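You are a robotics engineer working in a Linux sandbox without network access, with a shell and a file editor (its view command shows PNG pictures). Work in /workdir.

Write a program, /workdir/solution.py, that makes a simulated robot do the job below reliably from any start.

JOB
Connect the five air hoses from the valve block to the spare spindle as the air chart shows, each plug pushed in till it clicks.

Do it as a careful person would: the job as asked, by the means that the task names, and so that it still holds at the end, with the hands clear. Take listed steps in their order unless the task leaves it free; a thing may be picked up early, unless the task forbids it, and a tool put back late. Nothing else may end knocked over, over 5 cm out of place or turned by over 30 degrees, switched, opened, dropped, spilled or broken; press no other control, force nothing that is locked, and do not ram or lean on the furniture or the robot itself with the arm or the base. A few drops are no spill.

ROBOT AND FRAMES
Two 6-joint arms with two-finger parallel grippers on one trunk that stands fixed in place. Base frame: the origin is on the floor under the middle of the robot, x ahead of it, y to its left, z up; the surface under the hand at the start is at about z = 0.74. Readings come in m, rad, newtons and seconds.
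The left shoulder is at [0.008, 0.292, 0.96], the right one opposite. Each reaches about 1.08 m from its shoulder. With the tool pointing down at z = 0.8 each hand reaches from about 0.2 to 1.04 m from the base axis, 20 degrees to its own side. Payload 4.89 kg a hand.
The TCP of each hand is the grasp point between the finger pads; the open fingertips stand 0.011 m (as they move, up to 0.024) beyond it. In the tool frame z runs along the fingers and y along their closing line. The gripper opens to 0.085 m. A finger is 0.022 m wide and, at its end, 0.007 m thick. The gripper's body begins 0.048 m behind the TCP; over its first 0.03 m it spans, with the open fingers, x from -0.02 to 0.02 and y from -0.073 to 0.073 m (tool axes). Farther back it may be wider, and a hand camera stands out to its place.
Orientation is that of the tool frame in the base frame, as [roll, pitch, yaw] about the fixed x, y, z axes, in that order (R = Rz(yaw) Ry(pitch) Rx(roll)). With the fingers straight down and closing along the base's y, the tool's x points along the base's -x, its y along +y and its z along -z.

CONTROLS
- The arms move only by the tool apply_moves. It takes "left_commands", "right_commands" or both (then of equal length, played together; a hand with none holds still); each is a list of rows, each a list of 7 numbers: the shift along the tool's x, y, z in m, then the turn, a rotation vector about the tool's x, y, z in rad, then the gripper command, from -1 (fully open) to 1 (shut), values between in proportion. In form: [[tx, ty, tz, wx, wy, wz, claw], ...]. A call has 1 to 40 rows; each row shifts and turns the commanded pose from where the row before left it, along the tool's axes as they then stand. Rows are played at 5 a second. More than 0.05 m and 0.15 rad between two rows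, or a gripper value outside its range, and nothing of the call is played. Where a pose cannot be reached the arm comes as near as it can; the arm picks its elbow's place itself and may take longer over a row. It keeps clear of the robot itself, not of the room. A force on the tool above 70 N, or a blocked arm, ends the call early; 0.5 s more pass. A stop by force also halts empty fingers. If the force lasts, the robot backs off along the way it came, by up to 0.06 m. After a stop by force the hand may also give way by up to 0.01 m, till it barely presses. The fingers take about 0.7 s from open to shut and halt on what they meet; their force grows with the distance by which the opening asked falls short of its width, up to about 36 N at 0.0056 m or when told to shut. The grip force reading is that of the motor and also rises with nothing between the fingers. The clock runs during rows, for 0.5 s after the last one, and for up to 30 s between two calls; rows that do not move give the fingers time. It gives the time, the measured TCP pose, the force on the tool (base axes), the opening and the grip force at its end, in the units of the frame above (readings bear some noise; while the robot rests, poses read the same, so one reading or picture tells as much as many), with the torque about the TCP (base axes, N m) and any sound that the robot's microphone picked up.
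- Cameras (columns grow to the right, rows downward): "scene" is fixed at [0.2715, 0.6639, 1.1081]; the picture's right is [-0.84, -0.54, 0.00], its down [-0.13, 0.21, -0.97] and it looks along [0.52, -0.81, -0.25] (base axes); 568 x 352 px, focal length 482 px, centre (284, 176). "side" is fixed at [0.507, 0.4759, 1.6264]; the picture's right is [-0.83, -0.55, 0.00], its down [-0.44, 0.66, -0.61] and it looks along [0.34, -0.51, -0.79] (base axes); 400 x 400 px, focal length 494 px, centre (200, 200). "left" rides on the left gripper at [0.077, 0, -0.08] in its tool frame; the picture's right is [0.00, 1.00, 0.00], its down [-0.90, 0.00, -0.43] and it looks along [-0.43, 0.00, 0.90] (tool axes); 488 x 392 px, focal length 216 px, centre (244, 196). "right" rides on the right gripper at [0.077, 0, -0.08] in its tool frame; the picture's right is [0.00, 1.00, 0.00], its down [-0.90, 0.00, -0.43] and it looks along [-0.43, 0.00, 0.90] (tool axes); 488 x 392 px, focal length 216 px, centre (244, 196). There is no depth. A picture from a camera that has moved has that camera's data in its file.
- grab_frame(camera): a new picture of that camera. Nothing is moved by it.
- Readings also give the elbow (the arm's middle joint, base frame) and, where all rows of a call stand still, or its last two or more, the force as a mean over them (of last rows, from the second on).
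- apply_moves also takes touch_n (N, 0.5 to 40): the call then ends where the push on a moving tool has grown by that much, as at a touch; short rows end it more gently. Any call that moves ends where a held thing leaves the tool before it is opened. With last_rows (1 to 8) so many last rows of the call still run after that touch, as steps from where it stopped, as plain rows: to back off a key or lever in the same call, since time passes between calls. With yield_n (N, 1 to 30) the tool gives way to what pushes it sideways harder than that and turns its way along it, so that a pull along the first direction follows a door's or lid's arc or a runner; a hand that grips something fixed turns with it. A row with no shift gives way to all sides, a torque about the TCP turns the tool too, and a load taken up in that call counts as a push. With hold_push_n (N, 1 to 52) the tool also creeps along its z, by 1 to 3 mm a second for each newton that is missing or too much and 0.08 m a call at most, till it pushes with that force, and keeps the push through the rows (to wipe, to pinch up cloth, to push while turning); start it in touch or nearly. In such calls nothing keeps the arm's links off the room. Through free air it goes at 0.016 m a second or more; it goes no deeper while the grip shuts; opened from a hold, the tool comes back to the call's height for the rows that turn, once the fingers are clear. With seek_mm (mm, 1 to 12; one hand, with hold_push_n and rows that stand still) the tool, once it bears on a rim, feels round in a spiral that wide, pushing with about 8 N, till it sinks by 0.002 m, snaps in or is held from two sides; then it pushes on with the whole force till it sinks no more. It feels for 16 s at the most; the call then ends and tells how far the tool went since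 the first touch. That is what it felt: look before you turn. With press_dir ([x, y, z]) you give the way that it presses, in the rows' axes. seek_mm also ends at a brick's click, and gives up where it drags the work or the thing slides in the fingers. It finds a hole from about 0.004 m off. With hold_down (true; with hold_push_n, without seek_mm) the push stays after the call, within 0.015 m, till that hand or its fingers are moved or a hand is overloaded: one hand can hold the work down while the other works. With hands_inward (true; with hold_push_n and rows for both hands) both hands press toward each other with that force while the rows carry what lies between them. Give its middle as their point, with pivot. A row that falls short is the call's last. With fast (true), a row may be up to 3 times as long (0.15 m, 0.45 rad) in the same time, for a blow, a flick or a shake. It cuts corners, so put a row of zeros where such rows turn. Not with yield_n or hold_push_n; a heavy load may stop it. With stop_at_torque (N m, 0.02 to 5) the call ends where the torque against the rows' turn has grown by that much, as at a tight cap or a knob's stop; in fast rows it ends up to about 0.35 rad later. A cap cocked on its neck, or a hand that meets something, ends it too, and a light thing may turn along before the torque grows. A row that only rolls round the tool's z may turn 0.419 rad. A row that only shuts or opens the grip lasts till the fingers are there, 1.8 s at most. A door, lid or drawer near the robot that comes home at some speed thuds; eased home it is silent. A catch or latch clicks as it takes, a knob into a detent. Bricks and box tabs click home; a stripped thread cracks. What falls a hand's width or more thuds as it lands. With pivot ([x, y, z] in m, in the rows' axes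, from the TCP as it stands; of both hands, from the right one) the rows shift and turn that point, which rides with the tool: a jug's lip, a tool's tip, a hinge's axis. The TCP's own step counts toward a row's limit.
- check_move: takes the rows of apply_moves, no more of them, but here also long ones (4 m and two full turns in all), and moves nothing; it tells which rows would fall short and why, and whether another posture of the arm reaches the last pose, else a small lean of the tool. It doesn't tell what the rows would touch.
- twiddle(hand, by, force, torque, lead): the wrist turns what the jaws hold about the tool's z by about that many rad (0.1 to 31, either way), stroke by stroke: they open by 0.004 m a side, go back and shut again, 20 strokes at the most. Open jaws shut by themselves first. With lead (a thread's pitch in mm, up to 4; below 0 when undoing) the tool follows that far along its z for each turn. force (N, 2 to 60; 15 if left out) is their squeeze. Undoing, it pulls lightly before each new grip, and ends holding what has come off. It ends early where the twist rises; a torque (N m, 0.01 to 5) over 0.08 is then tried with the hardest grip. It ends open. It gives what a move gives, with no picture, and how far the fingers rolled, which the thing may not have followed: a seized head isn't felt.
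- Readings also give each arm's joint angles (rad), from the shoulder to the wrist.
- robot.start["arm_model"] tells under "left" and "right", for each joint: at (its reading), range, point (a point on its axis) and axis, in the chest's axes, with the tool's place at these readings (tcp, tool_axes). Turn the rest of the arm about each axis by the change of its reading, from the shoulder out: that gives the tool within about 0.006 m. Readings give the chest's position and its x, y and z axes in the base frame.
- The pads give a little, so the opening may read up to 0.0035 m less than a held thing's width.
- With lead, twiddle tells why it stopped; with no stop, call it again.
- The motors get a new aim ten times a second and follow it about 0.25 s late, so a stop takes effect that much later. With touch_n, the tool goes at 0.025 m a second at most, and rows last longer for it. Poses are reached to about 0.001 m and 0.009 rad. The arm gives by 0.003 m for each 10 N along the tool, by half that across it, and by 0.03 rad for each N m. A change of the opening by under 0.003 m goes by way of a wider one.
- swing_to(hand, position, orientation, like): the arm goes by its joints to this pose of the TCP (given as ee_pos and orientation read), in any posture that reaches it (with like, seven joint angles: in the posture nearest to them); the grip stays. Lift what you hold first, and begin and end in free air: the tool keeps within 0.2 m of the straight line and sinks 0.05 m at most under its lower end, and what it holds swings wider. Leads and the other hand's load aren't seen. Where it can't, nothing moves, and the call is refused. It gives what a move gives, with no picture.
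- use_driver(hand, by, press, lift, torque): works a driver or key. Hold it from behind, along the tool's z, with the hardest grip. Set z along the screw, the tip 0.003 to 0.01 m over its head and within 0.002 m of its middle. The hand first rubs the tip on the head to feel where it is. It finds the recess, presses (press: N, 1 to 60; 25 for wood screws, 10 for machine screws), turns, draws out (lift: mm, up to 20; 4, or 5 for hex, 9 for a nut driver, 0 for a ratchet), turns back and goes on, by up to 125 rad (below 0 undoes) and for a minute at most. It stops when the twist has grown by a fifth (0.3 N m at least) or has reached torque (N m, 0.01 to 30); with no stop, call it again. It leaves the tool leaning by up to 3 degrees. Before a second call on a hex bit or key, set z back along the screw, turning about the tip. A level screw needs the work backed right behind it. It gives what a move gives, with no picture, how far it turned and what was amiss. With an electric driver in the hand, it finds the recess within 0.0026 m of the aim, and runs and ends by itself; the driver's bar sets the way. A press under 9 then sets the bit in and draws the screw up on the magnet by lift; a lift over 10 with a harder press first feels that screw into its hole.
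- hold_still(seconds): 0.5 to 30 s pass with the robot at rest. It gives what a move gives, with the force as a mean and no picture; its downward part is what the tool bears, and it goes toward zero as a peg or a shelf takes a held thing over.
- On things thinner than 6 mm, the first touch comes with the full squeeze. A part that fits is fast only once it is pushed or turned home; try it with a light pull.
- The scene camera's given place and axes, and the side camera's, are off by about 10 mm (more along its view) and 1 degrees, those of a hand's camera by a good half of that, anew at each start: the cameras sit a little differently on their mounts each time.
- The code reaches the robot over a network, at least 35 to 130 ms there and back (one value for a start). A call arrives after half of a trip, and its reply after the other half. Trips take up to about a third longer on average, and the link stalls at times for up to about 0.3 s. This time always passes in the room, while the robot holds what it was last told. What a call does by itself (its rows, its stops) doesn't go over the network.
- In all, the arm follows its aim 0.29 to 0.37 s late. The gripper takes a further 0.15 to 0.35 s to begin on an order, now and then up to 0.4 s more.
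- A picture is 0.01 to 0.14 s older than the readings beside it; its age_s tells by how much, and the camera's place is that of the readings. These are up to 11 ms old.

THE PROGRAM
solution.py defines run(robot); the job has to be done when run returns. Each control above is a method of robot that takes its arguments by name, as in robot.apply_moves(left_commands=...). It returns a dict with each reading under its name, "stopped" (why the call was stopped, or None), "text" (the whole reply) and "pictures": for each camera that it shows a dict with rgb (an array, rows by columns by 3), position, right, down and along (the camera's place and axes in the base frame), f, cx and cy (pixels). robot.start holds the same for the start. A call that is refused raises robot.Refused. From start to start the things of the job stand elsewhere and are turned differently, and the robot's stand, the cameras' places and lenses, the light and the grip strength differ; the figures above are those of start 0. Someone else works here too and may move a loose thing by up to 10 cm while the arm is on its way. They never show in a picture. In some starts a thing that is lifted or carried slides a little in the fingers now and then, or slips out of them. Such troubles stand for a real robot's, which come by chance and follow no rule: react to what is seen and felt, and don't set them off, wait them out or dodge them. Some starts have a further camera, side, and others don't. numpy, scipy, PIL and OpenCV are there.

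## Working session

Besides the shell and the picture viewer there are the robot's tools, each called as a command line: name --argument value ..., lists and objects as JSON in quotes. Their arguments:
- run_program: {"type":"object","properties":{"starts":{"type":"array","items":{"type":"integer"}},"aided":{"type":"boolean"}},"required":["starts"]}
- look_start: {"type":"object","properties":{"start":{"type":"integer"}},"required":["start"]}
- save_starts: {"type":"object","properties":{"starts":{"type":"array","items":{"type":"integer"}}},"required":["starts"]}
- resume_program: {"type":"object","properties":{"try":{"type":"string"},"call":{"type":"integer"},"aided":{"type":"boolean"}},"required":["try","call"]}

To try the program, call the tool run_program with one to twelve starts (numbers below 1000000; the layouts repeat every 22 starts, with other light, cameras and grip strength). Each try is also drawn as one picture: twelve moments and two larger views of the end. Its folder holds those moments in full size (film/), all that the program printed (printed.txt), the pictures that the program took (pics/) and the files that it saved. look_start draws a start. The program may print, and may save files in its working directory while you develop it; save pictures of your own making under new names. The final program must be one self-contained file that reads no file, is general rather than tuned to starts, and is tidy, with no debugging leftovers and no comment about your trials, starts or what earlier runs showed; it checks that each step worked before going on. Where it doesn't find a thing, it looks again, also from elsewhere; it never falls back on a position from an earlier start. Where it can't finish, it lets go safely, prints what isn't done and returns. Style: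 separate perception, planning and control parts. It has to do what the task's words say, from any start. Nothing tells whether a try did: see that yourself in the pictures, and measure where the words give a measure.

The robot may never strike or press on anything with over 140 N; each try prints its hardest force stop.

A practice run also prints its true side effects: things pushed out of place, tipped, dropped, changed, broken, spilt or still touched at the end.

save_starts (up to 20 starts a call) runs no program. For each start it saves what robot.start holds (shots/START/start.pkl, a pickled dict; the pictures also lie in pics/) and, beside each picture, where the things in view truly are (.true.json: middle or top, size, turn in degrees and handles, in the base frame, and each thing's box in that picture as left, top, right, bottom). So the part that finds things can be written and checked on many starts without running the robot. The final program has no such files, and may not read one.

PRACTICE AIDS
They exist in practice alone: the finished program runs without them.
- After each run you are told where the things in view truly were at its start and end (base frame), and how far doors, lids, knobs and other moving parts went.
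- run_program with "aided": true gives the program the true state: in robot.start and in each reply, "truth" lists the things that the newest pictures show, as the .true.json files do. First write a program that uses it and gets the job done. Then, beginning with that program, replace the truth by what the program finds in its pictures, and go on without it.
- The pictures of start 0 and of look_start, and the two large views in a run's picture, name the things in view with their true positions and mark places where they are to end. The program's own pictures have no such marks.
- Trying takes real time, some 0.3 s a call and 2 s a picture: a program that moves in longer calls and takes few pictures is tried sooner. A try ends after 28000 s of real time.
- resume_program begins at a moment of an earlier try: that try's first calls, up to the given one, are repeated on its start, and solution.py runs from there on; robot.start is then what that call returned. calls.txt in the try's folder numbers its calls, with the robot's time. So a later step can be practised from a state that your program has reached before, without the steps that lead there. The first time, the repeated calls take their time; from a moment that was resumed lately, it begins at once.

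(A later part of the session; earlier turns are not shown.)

```bash
cd /workdir && cat src/b_percep.py src/b2_chart.py src/b3_plugs.py
```

```text
# ======================================================================================
# Perception: cameras and colours
# ======================================================================================

class Camera:
    """What is known of a hand camera: its mount on the tool and the colour it gives the table."""

    def __init__(self, picture, tool):
        axes = np.column_stack([picture["right"], picture["down"], picture["along"]])
        self.nominal = tool.inverse() @ Pose(np.array(picture["position"]), Rotation.from_matrix(axes).as_matrix())
        self.error = np.zeros(6)
        self.table_colour = None
        self.K = np.array([[picture["f"], 0, picture["cx"] - 0.5], [0, picture["f"], picture["cy"] - 0.5], [0, 0, 1]])

    @property
    def mount(self):
        return self.nominal @ Pose(self.error[:3], Rotation.from_rotvec(self.error[3:]).as_matrix())

    def tool_to_see(self, point, axes, distance, above_axis):
        """The tool pose that shows `point` that many radians above the middle of the picture."""
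        sight = axes @ self.mount.R @ [0, -np.sin(above_axis), np.cos(above_axis)]
        return Pose(point - distance * sight - axes @ self.mount.p, axes)


class View:
    """A picture of a hand camera with the tool pose at which it was taken."""

    def __init__(self, rgb, tool, camera):
        self.rgb, self.tool, self.camera = np.asarray(rgb, np.float32)[..., :3], tool, camera

    @property
    def eye(self):
        return self.tool @ self.camera.mount

    @property
    def balanced(self):
        return self.rgb / self.camera.table_colour

    @cached_property
    def colours(self):
        return colour_maps(self.balanced)

    def project(self, points):
        q = self.eye.local(points) @ self.camera.K.T
        return q[..., :2] / np.maximum(q[..., 2:], 1e-3)

    def unwarp(self, image, origin, column_step, row_step, size):
        """The image laid onto a plane in the room; `size` is (columns, rows)."""
        eye = self.eye
        H = self.camera.K @ eye.R.T @ np.column_stack([column_step, row_step, origin - eye.p])
        return cv2.warpPerspective(image, H, size, flags=cv2.INTER_LINEAR | cv2.WARP_INVERSE_MAP)

    def above_fingers(self):
        """The part of the picture that the gripper never hides."""
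        mask = np.zeros(self.rgb.shape[:2], np.float32)
        mask[:int(self.camera.K[1, 2] + 0.1 * self.camera.K[1, 1])] = 1
        return mask


def ramp(values, low, high):
    return np.clip((values - low) / (high - low), 0, 1)


def table_colour(view, frame, half_size):
    """The median colour of a patch of the table."""
    steps = np.linspace(-1, 1, 40)
    patch = frame.at([[half_size[0] * a, half_size[1] * b, 0] for a in steps for b in steps])
    u, v = np.round(view.project(patch)).astype(int).T
    inside = (u >= 0) & (u < view.rgb.shape[1]) & (v >= 0) & (v < view.above_fingers()[:, 0].sum())
    return np.median(view.rgb[v[inside], u[inside]], axis=0) if inside.sum() > 100 else None


def colour_maps(balanced):
    """For each hose colour, how much each pixel is of it, from 0 to 1."""
    r, g, b = np.moveaxis(cv2.GaussianBlur(balanced, (0, 0), 0.6), 2, 0)
    across, along = 0.866 * (g - b), r - (g + b) / 2
    hue = np.degrees(np.arctan2(across, along))
    saturation = np.hypot(across, along) / (np.maximum(np.maximum(r, g), b) + 0.1)
    gaps = {name: np.abs((hue - value + 180) % 360 - 180) for name, value in HUES.items()}
    maps = {}
    for name, gap in gaps.items():
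        rival = np.min([other for key, other in gaps.items() if key != name], axis=0)
        faint = {"yellow": 0.28, "green": 0.13}.get(name, 0.21)
        maps[name] = (ramp(rival - gap, -4, 4) * ramp(gap, 40, 28) * ramp(saturation, faint, faint + 0.2)
                      ).astype(np.float32)
    return maps


# ======================================================================================
# Perception: the ports
# ======================================================================================

def find_blocks(views):
    """Rough poses of the blue and the black row of brass ports, with how clearly each was seen."""
    step, origin, size = 0.002, np.array([0.5, -0.8, TABLE_Z + PORT_HEIGHT]), (800, 320)
    found = {"valve": (0.0, None), "spindle": (0.0, None)}
    for view in views:
        maps, usable = view.colours, view.above_fingers()
        dark = ramp(view.balanced.max(axis=2), 0.7, 0.5) * (1 - maps["blue"])
        layers = np.dstack([maps["yellow"] + maps["orange"], maps["blue"], dark]) * usable[..., None]
        flat = view.unwarp(layers.astype(np.float32), origin, [0, step, 0], [step, 0, 0], size)
        flat = cv2.GaussianBlur(flat, (0, 0), 0.005 / step)
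        for heading in np.radians(np.arange(-30, 31, 1.5)):
            def along_row(layer, place):
                shift = place * PORT_PITCH / step * np.array([np.cos(heading), -np.sin(heading)])
                return cv2.warpAffine(flat[..., layer], np.column_stack([np.eye(2), -shift]), size)

            rings = np.array([along_row(0, place) for place in range(-2, 3)])
            gaps = np.arange(-1.5, 2)
            brass = (rings.mean(axis=0) + rings.min(axis=0)) / 2 - np.mean([along_row(0, g) for g in gaps], axis=0)
            for name, layer in (("valve", 1), ("spindle", 2)):
                score = brass * np.mean([along_row(layer, g) for g in gaps], axis=0)
                row, column = np.unravel_index(score.argmax(), score.shape)
                if score[row, column] > found[name][0]:
                    position = origin + step * np.array([row, column, 0]) - [0.006, 0, 0]
                    found[name] = (score[row, column], Block(Pose.level(position, heading)))
    return found


def find_bore(view, port, search):
    """The pixel of a port's dark bore, looked for within `search` of where it should be."""
    step = 0.0004
    half, margin = int(0.8 * PORT_RADIUS / step), int(search / step)
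    radius = step * np.hypot(*np.mgrid[-half:half + 1, -half:half + 1])
    ring = ramp(radius, BORE_RADIUS - 0.001, BORE_RADIUS + 0.001) - 1
    ring = (ring - ring[radius < half * step].mean()) * (radius < half * step)
    r, g, b = np.moveaxis(view.balanced, 2, 0)
    reach = half + margin
    patch = view.unwarp(((r + g) / 2 - b).astype(np.float32), port.at([0, -reach * step, -reach * step]),
                        port.R[:, 1] * step, port.R[:, 2] * step, (2 * reach + 1,) * 2)
    if patch.std() < 0.03:
        return None
    score = np.nan_to_num(cv2.matchTemplate(patch, ring.astype(np.float32), cv2.TM_CCOEFF_NORMED,
                                            mask=(radius < half * step).astype(np.float32)), posinf=0, neginf=0)
    strength = cv2.matchTemplate(patch, ring.astype(np.float32), cv2.TM_CCORR) / (ring ** 2).sum()
    score[strength < 0.12] = 0
    row, column = np.unravel_index(score.argmax(), score.shape)
    if score[row, column] < 0.85 or not (0 < row < 2 * margin and 0 < column < 2 * margin):
        return None
    row, column = peak(score, row, column)
    return view.project(port.at([0, (column - margin) * step, (row - margin) * step]))


def peak(score, row, column):
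    """A maximum's place between the pixels."""
    def offset(before, here, after):
        return np.clip(0.5 * (before - after) / min(before - 2 * here + after, -1e-9), -0.5, 0.5)

    return (row + offset(*score[row - 1:row + 2, column]), column + offset(*score[row, column - 1:column + 2]))


def calibrate(views, block):
    """Fit a block's pose and the mount of the camera to the bores seen in its views.

    Returns the block and whether the fit can be trusted.
    """
    camera = views[0].camera
    for search in (0.022, 0.008, 0.003):
        sightings = [(view, index, find_bore(view, block.port(index), search)) for view in views for index in range(5)]
        sightings = [sighting for sighting in sightings if sighting[2] is not None]
        if len(sightings) < 8:
            return block, False

        def misfit(x):
            camera.error = x[:6]
            mouths = Block(Pose.level(x[6:9], x[9])).mouths
            pixels = np.ravel([view.project(mouths[index]) - pixel for view, index, pixel in sightings])
            return np.r_[pixels / 0.15, x[:3] / 0.005, x[3:6] / 0.012]

        fit = least_squares(misfit, np.r_[camera.error, block.frame.p, block.frame.heading],
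                            loss="soft_l1", x_scale=1e-3)
        errors = 0.15 * np.linalg.norm(misfit(fit.x)[:-6].reshape(-1, 2), axis=1)
        block = Block(Pose.level(fit.x[6:9], fit.x[9]))
    good = [sighting for sighting, error in zip(sightings, errors) if error < 0.7]
    trusted = len({index for _, index, _ in good}) == 5 and len({id(view) for view, _, _ in good}) >= 4
    print("calib", len(sightings), len(good), np.median(errors).round(3), fit.x.round(4), (np.sqrt(np.diag(np.linalg.inv(fit.jac.T @ fit.jac)))*1e3).round(2))  # DEBUG
    return block, trusted and len(good) >= 14


# ======================================================================================
# Perception: the chart
# ======================================================================================

def colour_bars(colour_map):
    """The end pixels of the longest level bars in a colour map."""
    mask = cv2.morphologyEx((colour_map > 0.3).astype(np.uint8), cv2.MORPH_CLOSE, np.ones((3, 31), np.uint8))
    labels, count = ndimage.label(mask, np.ones((3, 3)))
    bars = []
    for box, label in zip(ndimage.find_objects(labels), range(1, count + 1)):
        rows, columns = np.nonzero(labels[box] == label)
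        if columns.max() > max(40, 2 * rows.max()):
            ends = [(end, rows[np.abs(columns - end) <= 3].mean()) for end in (0, columns.max())]
            bars.append(np.array(ends) + [box[1].start, box[0].start])
    return sorted(bars, key=lambda ends: ends[0, 0] - ends[1, 0])[:3]


def find_chart(upright):
    """The colours of the chart's lines, and the map from (bar lengths, lines) to the picture's pixels."""
    maps = colour_maps(upright)
    grid = np.array([(end, line) for line in range(5) for end in (0, 1)], float)
    best = (3.0, None, None)
    for bars in product(*(colour_bars(maps[colour]) for colour in HUES)):
        order = np.argsort([ends[:, 1].mean() for ends in bars])
        pixels = np.concatenate([bars[i] for i in order])
        H, _ = cv2.findHomography(grid, pixels)
        if H is not None:
            error = np.abs(cv2.perspectiveTransform(grid[None], H)[0] - pixels).max()
            if error < best[0]:
                best = (error, [list(HUES)[i] for i in order], H)
    return best[1:]


def port_labels(view, block):
    """The lettering above each of a block's ports."""
    step, size = 0.0004, (120, 42)
    grey = view.rgb.mean(axis=2)
    corner = [PORT_LENGTH, size[0] / 2 * step, LABEL_HEIGHT - PORT_HEIGHT + size[1] / 2 * step]
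    labels = []
    for index in range(5):
        cell = view.unwarp(grey, block.port(index).at(corner), -step * block.frame.R[:, 1], -step * UP, size)
        rows, columns = np.nonzero(cell <= (np.percentile(cell, 75) + cell.min()) / 2)
        labels.append(cell[max(rows.min() - 3, 0):rows.max() + 4, max(columns.min() - 4, 0):columns.max() + 5])
    return labels


def chart_cells(grey, H, middle):
    """The five cells of one column of the chart, with some of their surroundings."""
    cell = np.array([[1 / 290, 0, middle - 90 / 290], [0, 1 / 56, -32 / 56], [0, 0, 1]])
    return [cv2.warpPerspective(grey, H @ np.array([[1, 0, 0], [0, 1, line], [0, 0, 1]]) @ cell, (180, 64),
                                flags=cv2.INTER_CUBIC | cv2.WARP_INVERSE_MAP) for line in range(5)]


def pair_labels(cells, labels):
    """For each cell the index of the label with the same lettering; None if that isn't clear."""
    def likeness(cell, label):
        return max(cv2.matchTemplate(cv2.pyrDown(cell), cv2.resize(label, None, fx=wide, fy=high),
                                     cv2.TM_CCOEFF_NORMED).max()
                   for wide in np.arange(0.4, 0.61, 0.02) for high in (0.44, 0.51, 0.58, 0.65))

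    table = np.array([[likeness(cell, label) for label in labels] for cell in cells])
    (second, _), (first, order) = sorted((table[range(5), order].sum(), order) for order in permutations(range(5)))[-2:]
    DBG.append((cells, labels, table[range(5), order].round(2), round(float(first - second), 2)))  # DEBUG
    return order if first - second > 0.1 and table[range(5), order].min() > 0.5 else None


def read_chart(view, labels):
    """For each block, the index of the port of each colour; None if the chart can't be read."""
    upright = np.ascontiguousarray(view.balanced[::-1, ::-1], np.float32)
    colours, H = find_chart(upright)
    if H is None:
        return None
    orders = {name: pair_labels(chart_cells(upright.mean(axis=2), H, middle), labels[name])
              for name, middle in (("valve", -0.125), ("spindle", 1.21))}
    if None in orders.values():
        return None
    return {name: dict(zip(colours, order)) for name, order in orders.items()}


# ======================================================================================
# Perception: plugs and hoses
# ======================================================================================

class Ground:
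    """The colours of a view laid onto a level plane around a frame, with the blocks blanked out."""

    def __init__(self, view, blocks, frame, half_size, step):
        self.frame, self.step = frame, step
        self.half = np.round(np.array(half_size) / step).astype(int)
        clear = np.ones(view.rgb.shape[:2], np.float32)
        for block in blocks:
            for outline in block.outlines:
                if view.eye.local(outline)[:, 2].min() > 0.01:
                    cv2.fillConvexPoly(clear, cv2.convexHull(np.round(view.project(outline)).astype(np.int32)), 0)

        def flat(image):
            return view.unwarp(image * clear, self.point(0, 0), frame.R[:, 0] * step, frame.R[:, 1] * step,
                               tuple(2 * self.half + 1))

        self.seen = flat(1)
        self.layers = {colour: flat(layer) for colour, layer in view.colours.items()}
        self.brass = self.layers["yellow"] + self.layers["orange"]
        self.cluttered = np.minimum(sum(self.layers.values()), 1)

    def point(self, row, column):
        return self.frame.at([(column - self.half[0]) * self.step, (row - self.half[1]) * self.step, 0])

    def sample(self, layer, points):
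        q = self.frame.local(points)[..., :2] / self.step + self.half
        return ndimage.map_coordinates(layer, [q[..., 1], q[..., 0]], order=1)


def plug_kernels(heading, step):
    """Filters for the layers of a plug's own colour and of brass; a plug in full view gives about 1."""
    reach = int(0.046 / step)
    v, u = step * np.mgrid[-reach:reach + 1, -reach:reach + 1]
    x, y = u * np.cos(heading) + v * np.sin(heading), v * np.cos(heading) - u * np.sin(heading)

    def box(start, end, half_width):
        return ramp(np.minimum(np.minimum(x - start, end - x), half_width - np.abs(y)), -step, step)

    def mean_of(area):
        return (area / area.sum()).astype(np.float32)

    sleeve = box(-SLEEVE_HALF, SLEEVE_HALF, SLEEVE_RADIUS)
    around = box(-SLEEVE_HALF - 0.006, SLEEVE_HALF + 0.006, SLEEVE_RADIUS + 0.005) - np.maximum(sleeve, box(-1, 1, 0.006))
    metal = box(SLEEVE_HALF, STEM_END, STEM_RADIUS) + box(FERRULE_END, -SLEEVE_HALF, FERRULE_RADIUS)
    flanks = sleeve - box(-SLEEVE_HALF, SLEEVE_HALF, HOSE_RADIUS) * 0.7
    behind, ahead = box(-0.044, -0.032, HOSE_RADIUS), box(0.034, 0.042, 0.01)
    own = 0.75 * (mean_of(flanks) - mean_of(np.maximum(around, 0))) + 0.12 * mean_of(behind) - 0.5 * mean_of(ahead)
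    return own, 0.13 * mean_of(metal)


def match_plugs(ground, colour, headings):
    """The best places for a plug of this colour, as (score, pose); x points from the sleeve's middle to the tip."""
    scores = []
    for heading in headings:
        own, metal = plug_kernels(heading, ground.step)
        scores.append(cv2.filter2D(ground.layers[colour], -1, own, borderType=cv2.BORDER_CONSTANT)
                      + cv2.filter2D(ground.brass, -1, metal, borderType=cv2.BORDER_CONSTANT))
    best, which = np.max(scores, axis=0), np.argmax(scores, axis=0)
    tops = (best == ndimage.maximum_filter(best, int(0.05 / ground.step))) & (best > 0.3)
    found = [(best[r, c], Pose.level(ground.point(r, c), ground.frame.heading + headings[which[r, c]]))
             for r, c in zip(*np.nonzero(tops))]
    return sorted(found, key=lambda match: -match[0])


def refine_plug(view, blocks, colour, plug, search):
    """The score and pose of the plug within `search` of where it is thought to be."""
    for step, margin, headings in ((0.0015, search, np.radians(np.arange(0, 360, 10))),
                                   (0.0005, 0.003, np.radians(np.arange(-10, 11, 2)))):
        found = match_plugs(Ground(view, blocks, plug, [0.046 + margin] * 2, step), colour, headings)
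        if not found:
            return 0.0, plug
        score, plug = found[0]
    return score, plug


def sleeve_shift(view, colour, plug):
    """How far along its axis a plug is from where it should be; None if no sleeve of this colour is there."""
    ground = Ground(view, [], plug, (0.04, 0.007), 0.0005)
    x = (np.arange(ground.seen.shape[1]) - ground.half[0]) * ground.step
    flanks = ground.layers[colour][[0, 1, 2, 3, -4, -3, -2, -1]].mean(axis=0)
    sleeve = ndimage.uniform_filter1d(flanks, int(0.014 / ground.step))
    sleeve[np.abs(x + 0.006) > 0.016] = 0
    inside = np.argmax(sleeve - 10 * np.abs(x + 0.004))
    behind = np.nonzero(flanks[:inside] < 0.6 * sleeve[inside])[0]
    if sleeve[inside] < 0.5 or len(behind) == 0:
        return None
    eye = plug.local(view.eye.p)
    return x[behind[-1]] + SLEEVE_HALF + 0.0047 * abs((eye[0] + SLEEVE_HALF) / eye[2])


def trace_hose(ground, colour, place, course):
    """Frames along a hose from this place on, 6 mm apart, x pointing back."""
    frames, gap = [], 0
    while gap < 6 and len(frames) * 0.006 < HOSE_LENGTH:
        courses = course + np.radians(np.arange(-30, 31, 3))
        ways = np.column_stack([np.cos(courses), np.sin(courses), 0 * courses])
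        colouring = ground.sample(ground.layers[colour], place + np.linspace(0.004, 0.02, 9)[:, None, None] * ways)
        course = np.average(courses, weights=np.exp(12 * colouring.mean(axis=0) - 4 * (courses - course) ** 2))
        place = place + 0.006 * np.array([np.cos(course), np.sin(course), 0])
        gap = 0 if ground.sample(ground.layers[colour], place[None])[0] > 0.4 else gap + 1
        frames.append(Pose.level(place, wrap(course + np.pi)))
    return frames[:len(frames) - gap]


def centre_on_hose(ground, colour, frame):
    """The frame shifted sideways onto the hose; None if the hose isn't there."""
    across = np.arange(-0.015, 0.015, 0.0005)
    points = frame.at([[[x, y, 0] for y in across] for x in (-0.005, 0, 0.005)])
    profile = ndimage.gaussian_filter1d(ground.sample(ground.layers[colour], points).mean(axis=0), 4, mode="constant")
    return Pose(frame.at([0, across[profile.argmax()], 0]), frame.R) if profile.max() > 0.4 else None


def hose_ends(ground, colour):
    """Where the longest piece of a hose in view is lost to sight, x pointing onward."""
    labels, count = ndimage.label(ground.layers[colour] > 0.5)
    if count == 0:
        return []
    piece = np.argwhere(labels == 1 + np.bincount(labels.ravel())[1:].argmax())
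    seed = ground.point(*piece[len(piece) // 2])
    trails = sorted((trace_hose(ground, colour, seed, course) for course in np.arange(0, 2 * np.pi, np.pi / 4)), key=len)
    return [Pose.level(trail[-1].p, wrap(trail[-1].heading + np.pi)) for trail in trails[-4:] if len(trail) > 3]
```

run_program --starts '[5,7,3,19]'

```text
start 5: the program ran to its end; ended at 480 s after 240 calls; force stops 0; side effects: none; picture: runs/011_start5/film.png
truly, at the start (base frame, m): green air hose middle [0.662, -0.16, 0.744]; green hose plug middle [0.642, 0.173, 0.748], turned 4.0 degrees; green hose plug middle [0.68, -0.493, 0.748], turned -178.0 degrees; blue air hose middle [0.681, -0.055, 0.744]; blue hose plug middle [0.675, 0.266, 0.748], turned -180.0 degrees; blue hose plug middle [0.689, -0.377, 0.748], turned 2.0 degrees; orange air hose middle [0.741, -0.054, 0.745]; orange hose plug middle [0.779, 0.276, 0.748], turned -15.0 degrees; orange hose plug middle [0.724, -0.387, 0.748], turned 177.0 degrees; red air hose middle [0.766, -0.133, 0.744]; red hose plug middle [0.791, 0.186, 0.748], turned 171.0 degrees; red hose plug middle [0.764, -0.454, 0.748], turned -1.0 degrees; yellow air hose middle [0.779, 0.032, 0.745]; yellow hose plug middle [0.729, 0.362, 0.748], turned -174.0 degrees; yellow hose plug middle [0.818, -0.298, 0.748], turned 4.0 degrees
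truly, at the end (base frame, m): green air hose middle [0.702, -0.107, 0.761]; green hose plug middle [0.864, 0.031, 0.782], turned -38.0 degrees; green hose plug middle [0.864, -0.255, 0.782], turned -102.0 degrees; blue air hose middle [0.726, -0.004, 0.764]; blue hose plug middle [0.864, 0.193, 0.782], turned -88.0 degrees; blue hose plug middle [0.864, -0.201, 0.782], turned -92.0 degrees; orange air hose middle [0.702, -0.182, 0.76]; orange hose plug middle [0.861, -0.023, 0.782], turned -91.0 degrees; orange hose plug middle [0.863, -0.309, 0.782], turned -90.0 degrees; red air hose middle [0.713, -0.023, 0.756]; red hose plug middle [0.864, 0.139, 0.782], turned 51.0 degrees; red hose plug middle [0.864, -0.147, 0.782], turned -95.0 degrees; yellow air hose middle [0.732, -0.137, 0.757]; yellow hose plug middle [0.864, 0.085, 0.782], turned 89.0 degrees; yellow hose plug middle [0.862, -0.363, 0.782], turned -104.0 degrees; air chart middle [1.133, -0.026, 0.873], turned -90.0 degrees
Stopped: a pose was not reached.
Not done: the orange hose is not connected to the valve.
END t 480.0 calls 240 cpu 45

start 7: the program ran to its end; ended at 420 s after 224 calls; force stops 0; side effects: none; picture: runs/011_start7/film.png
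truly, at the start (base frame, m): green air hose middle [0.638, -0.107, 0.744]; green hose plug middle [0.628, 0.226, 0.748], turned 7.0 degrees; green hose plug middle [0.632, -0.441, 0.748], turned 178.0 degrees; blue air hose middle [0.673, -0.09, 0.744]; blue hose plug middle [0.699, 0.229, 0.748], turned 173.0 degrees; blue hose plug middle [0.676, -0.411, 0.748], turned 0.0 degrees; orange air hose middle [0.855, -0.008, 0.744]; orange hose plug middle [0.851, 0.325, 0.748], turned 1.0 degrees; orange hose plug middle [0.856, -0.342, 0.748], turned 180.0 degrees; red air hose middle [0.709, -0.002, 0.746]; red hose plug middle [0.646, 0.312, 0.748], turned -173.0 degrees; red hose plug middle [0.768, -0.317, 0.748], turned 7.0 degrees; yellow air hose middle [0.763, -0.089, 0.744]; yellow hose plug middle [0.768, 0.244, 0.748], turned 0.0 degrees; yellow hose plug middle [0.756, -0.423, 0.748], turned 178.0 degrees
truly, at the end (base frame, m): green air hose middle [0.702, -0.108, 0.761]; green hose plug middle [0.864, 0.031, 0.782], turned -85.0 degrees; blue air hose middle [0.726, -0.007, 0.76]; blue hose plug middle [0.864, 0.193, 0.782], turned -83.0 degrees; blue hose plug middle [0.864, -0.201, 0.782], turned -87.0 degrees; orange air hose middle [0.706, -0.194, 0.758]; orange hose plug middle [0.864, -0.023, 0.782], turned -88.0 degrees; orange hose plug middle [0.864, -0.309, 0.782], turned -89.0 degrees; red air hose middle [0.709, 0.001, 0.761]; red hose plug middle [0.864, 0.139, 0.782], turned 87.0 degrees; red hose plug middle [0.864, -0.147, 0.782], turned 98.0 degrees; yellow air hose middle [0.734, -0.134, 0.757]; yellow hose plug middle [0.864, 0.085, 0.782], turned -83.0 degrees; yellow hose plug middle [0.864, -0.363, 0.782], turned -94.0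 degrees
END t 420.4 calls 224 cpu 44

start 3: the program ran to its end; ended at 660 s after 346 calls; force stops 0; side effects: none; picture: runs/011_start3/film.png
truly, at the start (base frame, m): green air hose middle [0.627, 0.015, 0.744]; green hose plug middle [0.623, 0.349, 0.748], turned 2.0 degrees; green hose plug middle [0.629, -0.318, 0.748], turned 180.0 degrees; blue air hose middle [0.685, -0.157, 0.744]; blue hose plug middle [0.699, 0.165, 0.748], turned 149.0 degrees; blue hose plug middle [0.672, -0.478, 0.748], turned 6.0 degrees; orange air hose middle [0.824, -0.184, 0.745]; orange hose plug middle [0.856, 0.146, 0.748], turned 3.0 degrees; orange hose plug middle [0.766, -0.511, 0.748], turned 174.0 degrees; red air hose middle [0.754, -0.023, 0.744]; red hose plug middle [0.732, 0.297, 0.748], turned 5.0 degrees; red hose plug middle [0.751, -0.343, 0.748], turned 171.0 degrees; yellow air hose middle [0.806, -0.095, 0.744]; yellow hose plug middle [0.811, 0.237, 0.748], turned 1.0 degrees; yellow hose plug middle [0.805, -0.428, 0.748], turned 174.0 degrees
truly, at the end (base frame, m): green air hose middle [0.703, -0.106, 0.76]; green hose plug middle [0.864, 0.031, 0.782], turned -86.0 degrees; green hose plug middle [0.864, -0.255, 0.782], turned -93.0 degrees; blue air hose middle [0.726, -0.007, 0.761]; blue hose plug middle [0.864, 0.193, 0.782], turned -73.0 degrees; blue hose plug middle [0.864, -0.201, 0.782], turned -93.0 degrees; orange air hose middle [0.737, -0.096, 0.753]; orange hose plug middle [0.862, 0.17, 0.748], turned -44.0 degrees; orange hose plug middle [0.864, -0.309, 0.782], turned -93.0 degrees; red air hose middle [0.71, -0.009, 0.757]; red hose plug middle [0.864, 0.139, 0.782], turned 69.0 degrees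; red hose plug middle [0.864, -0.147, 0.782], turned -92.0 degrees; yellow air hose middle [0.735, -0.135, 0.756]; yellow hose plug middle [0.864, 0.085, 0.782], turned -88.0 degrees; yellow hose plug middle [0.864, -0.363, 0.782], turned -91.0 degrees
Trying again: the orange hose can't be gripped as it lies.
Trying again: the orange hose can't be gripped as it lies.
Trying again: the orange hose can't be gripped as it lies.
Trying again: the orange hose can't be gripped as it lies.
Trying again: the orange hose can't be gripped as it lies.
Trying again: the orange hose can't be gripped as it lies.
Trying again: the orange hose can't be gripped as it lies.
Trying again: the orange hose can't be gripped as it lies.
Trying again: the orange hose can't be gripped as it lies.
Trying again: the orange hose can't be gripped as it lies.
Trying again: the orange hose can't be gripped as it lies.
Trying again: the orange hose can't be gripped as it lies.
Trying again: the orange hose can't be gripped as it lies.
Trying again: the orange hose can't be gripped as it lies.
Trying again: the orange hose can't be gripped as it lies.
Trying again: the orange hose can't be gripped as it lies.
Trying again: the orange hose can't be gripped as it lies.
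Trying again: the orange hose can't be gripped as it lies.
Trying again: the orange hose can't be gripped as it lies.
Trying again: the orange hose can't be gripped as it lies.
Trying again: the orange hose can't be gripped as it lies.
Trying again: the orange hose does not lie as it seemed to.
Trying again: the orange hose does not lie as it seemed to.
Trying again: the orange hose does not lie as it seemed to.
Trying again: the orange hose does not lie as it seemed to.
Trying again: the orange hose does not lie as it seemed to.
Trying again: the orange hose does not lie as it seemed to.
Trying again: the orange hose does not lie as it seemed to.
Trying again: the orange hose does not lie as it seemed to.
Trying again: the orange hose does not lie as it seemed to.
Trying again: the orange hose does not lie as it seemed to.
Trying again: the orange hose does not lie as it seemed to.
Trying again: the orange hose does not lie as it seemed to.
Trying again: the orange hose does not lie as it seemed to.
Trying again: the orange hose does not lie as it seemed to.
Not done: the orange hose is not connected to the valve.
END t 659.7 calls 346 cpu 174

start 19: the program ran to its end; ended at 468 s after 237 calls; force stops 0; side effects: none; picture: runs/011_start19/film.png
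truly, at the start (base frame, m): green air hose middle [0.644, -0.094, 0.744]; green hose plug middle [0.634, 0.239, 0.748], turned 2.0 degrees; green hose plug middle [0.652, -0.428, 0.748], turned -179.0 degrees; blue air hose middle [0.765, -0.033, 0.744]; blue hose plug middle [0.785, 0.288, 0.748], turned 18.0 degrees; blue hose plug middle [0.745, -0.354, 0.748], turned 32.0 degrees; orange air hose middle [0.833, -0.233, 0.744]; orange hose plug middle [0.789, 0.096, 0.748], turned -178.0 degrees; orange hose plug middle [0.857, -0.563, 0.748], turned -5.0 degrees; red air hose middle [0.817, -0.14, 0.746]; red hose plug middle [0.875, 0.176, 0.748], turned 177.0 degrees; red hose plug middle [0.766, -0.456, 0.748], turned -3.0 degrees; yellow air hose middle [0.859, -0.071, 0.747]; yellow hose plug middle [0.845, 0.259, 0.748], turned -178.0 degrees; yellow hose plug middle [0.806, -0.389, 0.748], turned -31.0 degrees
truly, at the end (base frame, m): green air hose middle [0.702, -0.158, 0.761]; green hose plug middle [0.864, -0.019, 0.782], turned -87.0 degrees; green hose plug middle [0.864, -0.305, 0.782], turned -91.0 degrees; blue air hose middle [0.727, -0.055, 0.763]; blue hose plug middle [0.864, 0.143, 0.782], turned 128.0 degrees; blue hose plug middle [0.864, -0.251, 0.782], turned -93.0 degrees; orange air hose middle [0.704, -0.228, 0.758]; orange hose plug middle [0.864, -0.073, 0.782], turned -89.0 degrees; orange hose plug middle [0.864, -0.359, 0.782], turned -91.0 degrees; red air hose middle [0.713, -0.06, 0.76]; red hose plug middle [0.864, 0.089, 0.782], turned 94.0 degrees; red hose plug middle [0.864, -0.197, 0.782], turned 89.0 degrees; yellow air hose middle [0.734, -0.189, 0.759]; yellow hose plug middle [0.864, 0.035, 0.782], turned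 90.0 degrees; yellow hose plug middle [0.864, -0.413, 0.782], turned 91.0 degrees; air chart middle [1.158, -0.06, 0.873], turned -86.0 degrees
Trying again: the red hose does not lie as it seemed to.
Trying again: the red hose does not lie as it seemed to.
Trying again: the red hose does not lie as it seemed to.
Trying again: the red hose does not lie as it seemed to.
Stopped: a pose was not reached.
END t 467.9 calls 237 cpu 59
```

```bash
cd /workdir && grep -v '^     #' runs/011_start5/debug.txt | tail -50; tail -30 runs/011_start5/debug.txt | cut -c1-220
```

```text
  depth 0.017 True [ 0.017   0.     -0.0005]
  depth 0.017 True [ 0.017   0.     -0.0005]
PLUG spindle green 0
  cand [(0.82, [0.679, -0.482], -1.38), (0.83, [0.678, -0.482], -1.4), (0.36, [0.649, -0.085], -1.85)]
  close 0.85 [0. 0. 0.] 0.0
  grasp [ 0.6775 -0.4789  0.7645] heading -1.4 pitch 0 opening 0.028 cost -0.012 fit True
  short -0.0007
  HELD [-0.0042 -0.      0.0165] -0.5 0.0
  depth 0.0113 False [ 0.0113  0.0001 -0.0005]
  depth 0.0182 True [ 0.0182  0.0001 -0.0013]
  depth 0.0182 True [ 0.0182  0.0001 -0.0013]
  depth 0.0182 True [ 0.0182  0.0001 -0.0013]
PLUG spindle orange 0
  cand [(0.86, [0.742, -0.512], -1.27), (0.6, [0.872, 0.013], -0.07), (0.6, [0.872, 0.014], -0.05), (0.81, [0.742, -0.51], -1.24)]
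  close 0.9 [-0.     -0.0005  0.    ] 0.0
  grasp [ 0.7405 -0.5084  0.7645] heading -1.27 pitch 0 opening 0.028 cost -0.012 fit True
  short -0.001
  HELD [-0.003   0.      0.0165] -0.1 0.0
  depth 0.0101 False [ 0.0101  0.     -0.0005]
  depth 0.0175 True [ 0.0175  0.     -0.0012]
  depth 0.0175 True [ 0.0175  0.     -0.0012]
  depth 0.0175 True [ 0.0175  0.     -0.0012]
PLUG spindle yellow 0
  cand [(0.83, [0.861, -0.399], -0.94), (0.67, [0.856, -0.392], -0.93)]
  grasp [ 0.8247 -0.3509  0.7645] heading -0.86 pitch 0 opening 0.018000000000000002 cost 0.128 fit False
  short -0.0001
  resting [ 0.7693 -0.3466  0.7645] -0.86
PLUG spindle yellow 1
  cand [(0.82, [0.809, -0.394], -0.89), (0.32, [0.722, -0.265], 1.9)]
  close 0.88 [ 0.001 -0.     0.   ] 0.0
  grasp [ 0.8074 -0.3916  0.7645] heading -0.89 pitch 0 opening 0.028 cost -0.012 fit True
  short -0.0008
  HELD [-0.0032  0.      0.0166] 0.4 0.0
  depth 0.0106 False [ 0.0106  0.0003 -0.0005]
  depth 0.0189 True [ 0.0189 -0.     -0.0012]
  depth 0.0189 True [ 0.0189 -0.     -0.0012]
  depth 0.0189 True [ 0.0189 -0.     -0.0012]
  gaps {'red': np.float64(0.4), 'orange': np.float64(2.4), 'yellow': np.float64(1.9), 'green': np.float64(-0.1), 'blue': np.float64(-0.1)}
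  gaps {'red': np.float64(1.4), 'orange': np.float64(3.9), 'yellow': np.float64(0.4), 'green': np.float64(-0.1), 'blue': np.float64(-0.1)}
  gaps {'red': np.float64(0.9), 'orange': np.float64(3.9), 'yellow': np.float64(0.4), 'green': np.float64(-0.1), 'blue': np.float64(-0.1)}
PLUG valve orange 0
  gaps {'orange': np.float64(3.9)}
  gaps {'orange': np.float64(3.9)}
  depth 0.0136 False [ 0.0136  0.0002 -0.0005]
  depth 0.018 False [ 0.018   0.0003 -0.0012]
  depth 0.0199 False [ 0.0199  0.     -0.0048]
  depth 0.0197 False [ 0.0197  0.     -0.0053]
Stopped: a pose was not reached.
Not done: the orange hose is not connected to the valve.
END t 480.0 calls 240 cpu 45
     #223 t=439.5 l n=9 [0.853, 0.0884, 0.9426] w 0.0852 F [0.2, 0.3, 1.1]  
     #224 grab_frame {'camera': 'left'}
  gaps {'red': np.float64(1.4), 'orange': np.float64(3.9), 'yellow': np.float64(0.4), 'green': np.float64(-0.1), 'blue': np.float64(-0.1)}
     #225 t=441.0 l n=3 [0.8555, 0.1529, 0.941] w 0.0852 F [0.4, -0.4, 0.5]  
     #226 grab_frame {'camera': 'left'}
  gaps {'red': np.float64(0.9), 'orange': np.float64(3.9), 'yellow': np.float64(0.4), 'green': np.float64(-0.1), 'blue': np.float64(-0.1)}
PLUG valve orange 0
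     #227 t=442.6 l n=3 [0.8538, 0.0884, 0.944] w 0.0852 F [-0.1, -0.4, -0.8]  
     #228 grab_frame {'camera': 'left'}
  gaps {'orange': np.float64(3.9)}
     #229 t=444.1 l n=3 [0.8539, 0.151, 0.942] w 0.0852 F [0.4, -0.2, -0.1]  
     #230 grab_frame {'camera': 'left'}
  gaps {'orange': np.float64(3.9)}
     #231 t=446.0 l n=5 [0.8557, 0.009, 0.8865] w 0.0283 F [-0.8, -0.6, -0.7]  
     #232 t=450.5 l n=19 [0.8566, -0.0176, 0.7981] w 0.0283 F [-0.5, 0.6, 0.0] {'touch_n': 4} 
     #233 t=451.9 l n=1 [0.8565, -0.0178, 0.798] w 0.0157 F [0.1, -0.8, 0.6]  
     #234 t=452.9 l n=3 [0.8573, -0.0178, 0.7977] w 0.0157 F [2.0, -2.3, 1.8] {'touch_n': 6} ["stopped in row 3 (left hand): the force on the tool changed by as much as was asked; the commanded pose now lies on the row's
  depth 0.0136 False [ 0.0136  0.0002 -0.0005]
     #235 t=455.0 l n=9 [0.8619, -0.0179, 0.7974] w 0.0157 F [5.1, -4.5, 0.0] {'touch_n': 24} ["stopped in row 8 (left hand): the force on the tool changed by as much as was asked; the commanded pose now lies on the row'
  depth 0.018 False [ 0.018   0.0003 -0.0012]
     #236 t=472.6 l n=5 [0.8664, -0.0177, 0.7978] w 0.0157 F [-5.7, -3.7, 5.4] {'seek_mm': 7, 'hold_push_n': 25} ['the left tool went since the first touch: [0.0045, 0.0004, 0.0003]']
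  depth 0.0199 False [ 0.0199  0.     -0.0048]
     #237 t=473.9 l n=18 [0.8667, -0.0177, 0.798] w 0.0157 F [-24.7, 2.1, 9.8] {'pivot': [-0.027, 0.0, 0.0172], 'hold_push_n': 25} ['left hand out of reach, approached as far as the arm can: row 3 (row 3: joint 3 at its 
  depth 0.0197 False [ 0.0197  0.     -0.0053]
     #238 t=476.1 l n=13 [0.8628, -0.0177, 0.7975] w 0.0157 F [-5.5, 1.1, 1.5] {'touch_n': 12} ["stopped in row 8 (left hand): the force on the tool changed by as much as was asked; the commanded pose now lies on the row
     #239 t=477.9 l n=1 [0.8628, -0.0177, 0.7975] w 0.0255 F [0.0, 0.9, 0.6]  
     #240 t=480.0 l n=8 [0.868, -0.0071, 0.8696] w 0.0255 F [0.2, 0.2, -0.2]  ['left hand out of reach, approached as far as the arm can: row 7 (row 7: joint 3 at its end (1 is at the shoulder); short by 0.015 m and 0.0 
Stopped: a pose was not reached.
Not done: the orange hose is not connected to the valve.
END t 480.0 calls 240 cpu 45
```

```bash
cd /workdir && tail -22 runs/011_start19/debug.txt | cut -c1-220; grep -v '^     #' runs/011_start19/debug.txt | cut -c1-200 | head -90
```

```text
     #224 t=444.6 r n=1 [0.6598, -0.5019, 0.7643] w 0.0155 F [0.3, 0.3, 2.4]  
     #225 t=446.4 r n=5 [0.6593, -0.5012, 0.8543] w 0.0155 F [0.1, 1.0, 0.6]  
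     #226 t=450.7 r n=18 [0.8347, -0.4157, 0.798] w 0.0155 F [0.3, 0.6, -1.1]  
     #227 grab_frame {'camera': 'right'}
  HELD [-0.003   0.      0.0166] -0.1 0.0
     #228 t=452.1 r n=2 [0.8387, -0.4124, 0.798] w 0.0155 F [-0.2, 0.2, -0.2]  
     #229 t=454.2 r n=10 [0.8548, -0.4131, 0.7983] w 0.0155 F [4.7, -1.3, -0.6] {'touch_n': 6} ["stopped in row 8 (right hand): the force on the tool changed by as much as was asked; the commanded pose now lies on the ro
  depth 0.0093 False [0.0093 0.0004 0.    ]
     #230 t=456.6 r n=10 [0.8603, -0.4129, 0.7978] w 0.0155 F [-1.4, -0.2, 1.7] {'touch_n': 24} ['heard: snap', "stopped in row 9 (right hand): the force on the tool changed by as much as was asked; the commanded pose no
  depth 0.0147 True [ 0.0147  0.0004 -0.0007]
  depth 0.0147 True [ 0.0147  0.0004 -0.0007]
  depth 0.0147 True [ 0.0147  0.0004 -0.0007]
     #231 t=457.8 r n=13 [0.8598, -0.4131, 0.798] w 0.0155 F [-1.5, 0.2, -0.1] {'touch_n': 5} ["stopped in row 3 (right hand): the force on the tool changed by as much as was asked; the commanded pose now lies on the row
     #232 t=459.2 r n=1 [0.8599, -0.413, 0.798] w 0.025 F [-1.2, -0.2, 0.3]  
     #233 t=461.4 r n=7 [0.8605, -0.4133, 0.9] w 0.025 F [-1.6, 0.6, 0.3]  
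     #234 t=462.9 r n=4 [0.8663, -0.3019, 0.9487] w 0.0852 F [0.0, -0.1, 0.2]  
     #235 grab_frame {'camera': 'right'}
  gaps {'red': np.float64(0.4), 'orange': np.float64(1.4), 'yellow': np.float64(1.9), 'green': np.float64(-0.1), 'blue': np.float64(0.4)}
     #236 t=465.4 r n=8 [0.6086, -0.476, 1.0528] w 0.0852 F [-0.1, -1.1, 0.0]  
     #237 t=467.9 l n=9 [0.8418, 0.0452, 0.9631] w 0.0852 F [-0.7, -0.5, 0.2]  ['left hand out of reach, approached as far as the arm can: row 8 (row 8: joint 3 at its end (1 is at the shoulder); short by 0.017 m and 0.0
Stopped: a pose was not reached.
END t 467.9 calls 237 cpu 59
calib 15 15 0.192 [-0.0024 -0.0021  0.0073 -0.0069  0.0094 -0.0033  0.8762  0.0351  0.7817  0.002 ] [0.55 0.59 0.29 3.07 3.13 1.51 0.16 0.09 0.15 2.66]
calib 24 24 0.176 [-0.0026 -0.0031 -0.0063  0.0035  0.0024 -0.0066  0.8765 -0.3053  0.7818  0.0046] [0.49 0.44 0.19 2.05 2.65 1.49 0.12 0.08 0.14 2.56]
PLUG valve orange 0
  cand [(0.83, [0.789, 0.093], 1.64), (0.41, [0.822, -0.18], 1.87), (0.41, [0.802, -0.057], 1.55)]
  grasp [0.7911 0.0508 0.7639] heading 1.6 pitch 0 opening 0.018000000000000002 cost 0.116 fit False
  short 0.0003
  resting [0.7282 0.0523 0.7639] 1.6
PLUG valve orange 1
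  cand [(0.86, [0.717, 0.095], 1.76), (0.42, [0.764, -0.075], 1.82), (0.43, [0.813, -0.198], 2.06), (0.45, [0.785, -0.141], -1.22)]
  close 0.87 [0.001  0.0005 0.    ] 0.0
  grasp [0.7168 0.0929 0.7639] heading 1.76 pitch 0 opening 0.028 cost -0.012 fit True
  short -0.0
  HELD [-0.0029  0.      0.0165] -0.1 0.0
  depth 0.009 False [ 0.009  -0.0004 -0.0001]
  depth 0.0146 True [ 0.0146 -0.0002 -0.0003]
  depth 0.0146 True [ 0.0146 -0.0002 -0.0003]
  depth 0.0146 True [ 0.0146 -0.0002 -0.0003]
PLUG valve green 0
  cand [(0.74, [0.634, 0.239], 1.61), (0.35, [0.65, -0.09], 1.57)]
  close 0.78 [-0.0005  0.0005  0.    ] 0.0
  grasp [0.6341 0.2348 0.7639] heading 1.61 pitch 0 opening 0.028 cost -0.012 fit True
  short -0.0002
  HELD [-0.0039 -0.      0.0165] -0.6 0.0
  depth 0.011 False [ 0.011  -0.0001 -0.0004]
  depth 0.0159 True [ 0.0159 -0.0003 -0.0004]
  depth 0.0159 True [ 0.0159 -0.0003 -0.0004]
  depth 0.0159 True [ 0.0159 -0.0003 -0.0004]
PLUG valve yellow 0
  cand [(0.76, [0.848, 0.259], 1.61), (0.45, [0.855, 0.046], 1.73), (0.45, [0.859, -0.246], -1.83), (0.44, [0.866, 0.009], -1.4)]
  close 0.84 [-0.001   0.0005  0.    ] 0.0
  grasp [0.8476 0.2543 0.7639] heading 1.61 pitch 0 opening 0.028 cost -0.012 fit True
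  short -0.0002
  HELD [-0.0039 -0.      0.0165] -0.6 0.0
  depth 0.0107 False [ 0.0107 -0.0002  0.0003]
  depth 0.0155 True [ 0.0155 -0.0001 -0.0004]
  depth 0.0155 True [ 0.0155 -0.0001 -0.0004]
  depth 0.0155 True [ 0.0155 -0.0001 -0.0004]
PLUG valve red 0
  cand [(0.79, [0.864, 0.176], 1.54), (0.42, [0.792, -0.226], -1.83), (0.4, [0.822, -0.074], 1.38), (0.37, [0.843, 0.005], -1.88)]
Trying again: the red hose does not lie as it seemed to.
PLUG valve red 1
  cand [(0.77, [0.865, 0.176], 1.54), (0.42, [0.792, -0.227], -1.8), (0.39, [0.86, 0.045], -1.57), (0.38, [0.804, -0.142], -1.87)]
Trying again: the red hose does not lie as it seemed to.
PLUG valve red 2
  cand [(0.79, [0.865, 0.176], 1.5), (0.42, [0.79, -0.236], -1.83), (0.38, [0.86, 0.046], -1.57), (0.39, [0.804, -0.142], -1.87)]
Trying again: the red hose does not lie as it seemed to.
PLUG valve red 3
  cand [(0.8, [0.865, 0.175], 1.5), (0.42, [0.79, -0.234], -1.83), (0.38, [0.86, 0.045], -1.57), (0.37, [0.804, -0.143], -1.87)]
Trying again: the red hose does not lie as it seemed to.
PLUG valve blue 0
  cand [(0.74, [0.785, 0.289], 1.5), (0.38, [0.755, -0.221], -1.57)]
  close 0.81 [-0.002   0.0005  0.    ] 0.0
  grasp [0.7846 0.2838 0.7639] heading 1.5 pitch 0 opening 0.028 cost -0.012 fit True
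  short -0.0
  HELD [-0.003   0.      0.0169] -0.6 0.0
  depth 0.0042 False [ 0.0042 -0.0001  0.0001]
  depth 0.0042 False [ 0.0042 -0.0001  0.0001]
  depth 0.0164 True [ 0.0164 -0.0001 -0.0012]
  depth 0.0164 True [ 0.0164 -0.0001 -0.0012]
PLUG valve red 4
  cand [(0.75, [0.856, 0.176], 1.5), (0.4, [0.837, 0.005], -1.83), (0.38, [0.799, -0.145], -1.94), (0.42, [0.788, -0.233], -1.66)]
  close 0.74 [-0.0005  0.001   0.    ] 0.0
  grasp [0.8497 0.1755 0.7692] heading 1.47 pitch -0.15 opening 0.022 cost 0.26 fit False
  short -0.0007
  resting [0.8006 0.2151 0.7692] 1.47
PLUG valve red 5
  cand [(0.79, [0.797, 0.215], 1.57), (0.46, [0.778, -0.222], -1.54), (0.79, [0.797, 0.215], 1.57), (0.36, [0.784, -0.151], -1.64)]
  close 0.84 [0. 0. 0.] 0.0
  grasp [0.7969 0.2113 0.7639] heading 1.57 pitch 0 opening 0.028 cost -0.012 fit True
  short -0.0002
  HELD [-0.0044  0.      0.0169] -1.5 0.0
  depth 0.0017 False [ 0.0017 -0.0009  0.0009]
  depth 0.0017 False [ 0.0017 -0.0009  0.0009]
  depth 0.0168 True [ 0.0168 -0.0002 -0.0027]
  depth 0.0168 True [ 0.0168 -0.0002 -0.0027]
PLUG spindle red 0
  cand [(0.86, [0.761, -0.419], -1.47), (0.43, [0.743, -0.257], 1.76), (0.43, [0.743, -0.256], 1.78), (0.86, [0.761, -0.419], -1.48)]
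  close 0.88 [ 0.0015 -0.      0.    ] 0.0
  grasp [ 0.7608 -0.417   0.764 ] heading -1.47 pitch 0 opening 0.028 cost -0.012 fit True
  short -0.0004
  HELD [-0.003   0.      0.0167] -0.1 0.0
  depth 0.0112 False [0.0112 0.0004 0.0001]
  depth 0.0162 True [ 0.0162  0.0005 -0.0002]
  depth 0.0162 True [ 0.0162  0.0005 -0.0002]
  depth 0.0162 True [ 0.0162  0.0005 -0.0002]
PLUG spindle blue 0
  cand [(0.81, [0.726, -0.374], -1.34), (0.36, [0.672, -0.075], 1.71), (0.36, [0.687, -0.157], -1.38)]
  close 0.84 [ 0.0015 -0.0005  0.    ] 0.0
  grasp [ 0.7246 -0.3725  0.764 ] heading -1.34 pitch 0 opening 0.028 cost -0.012 fit True
  short -0.0004
```

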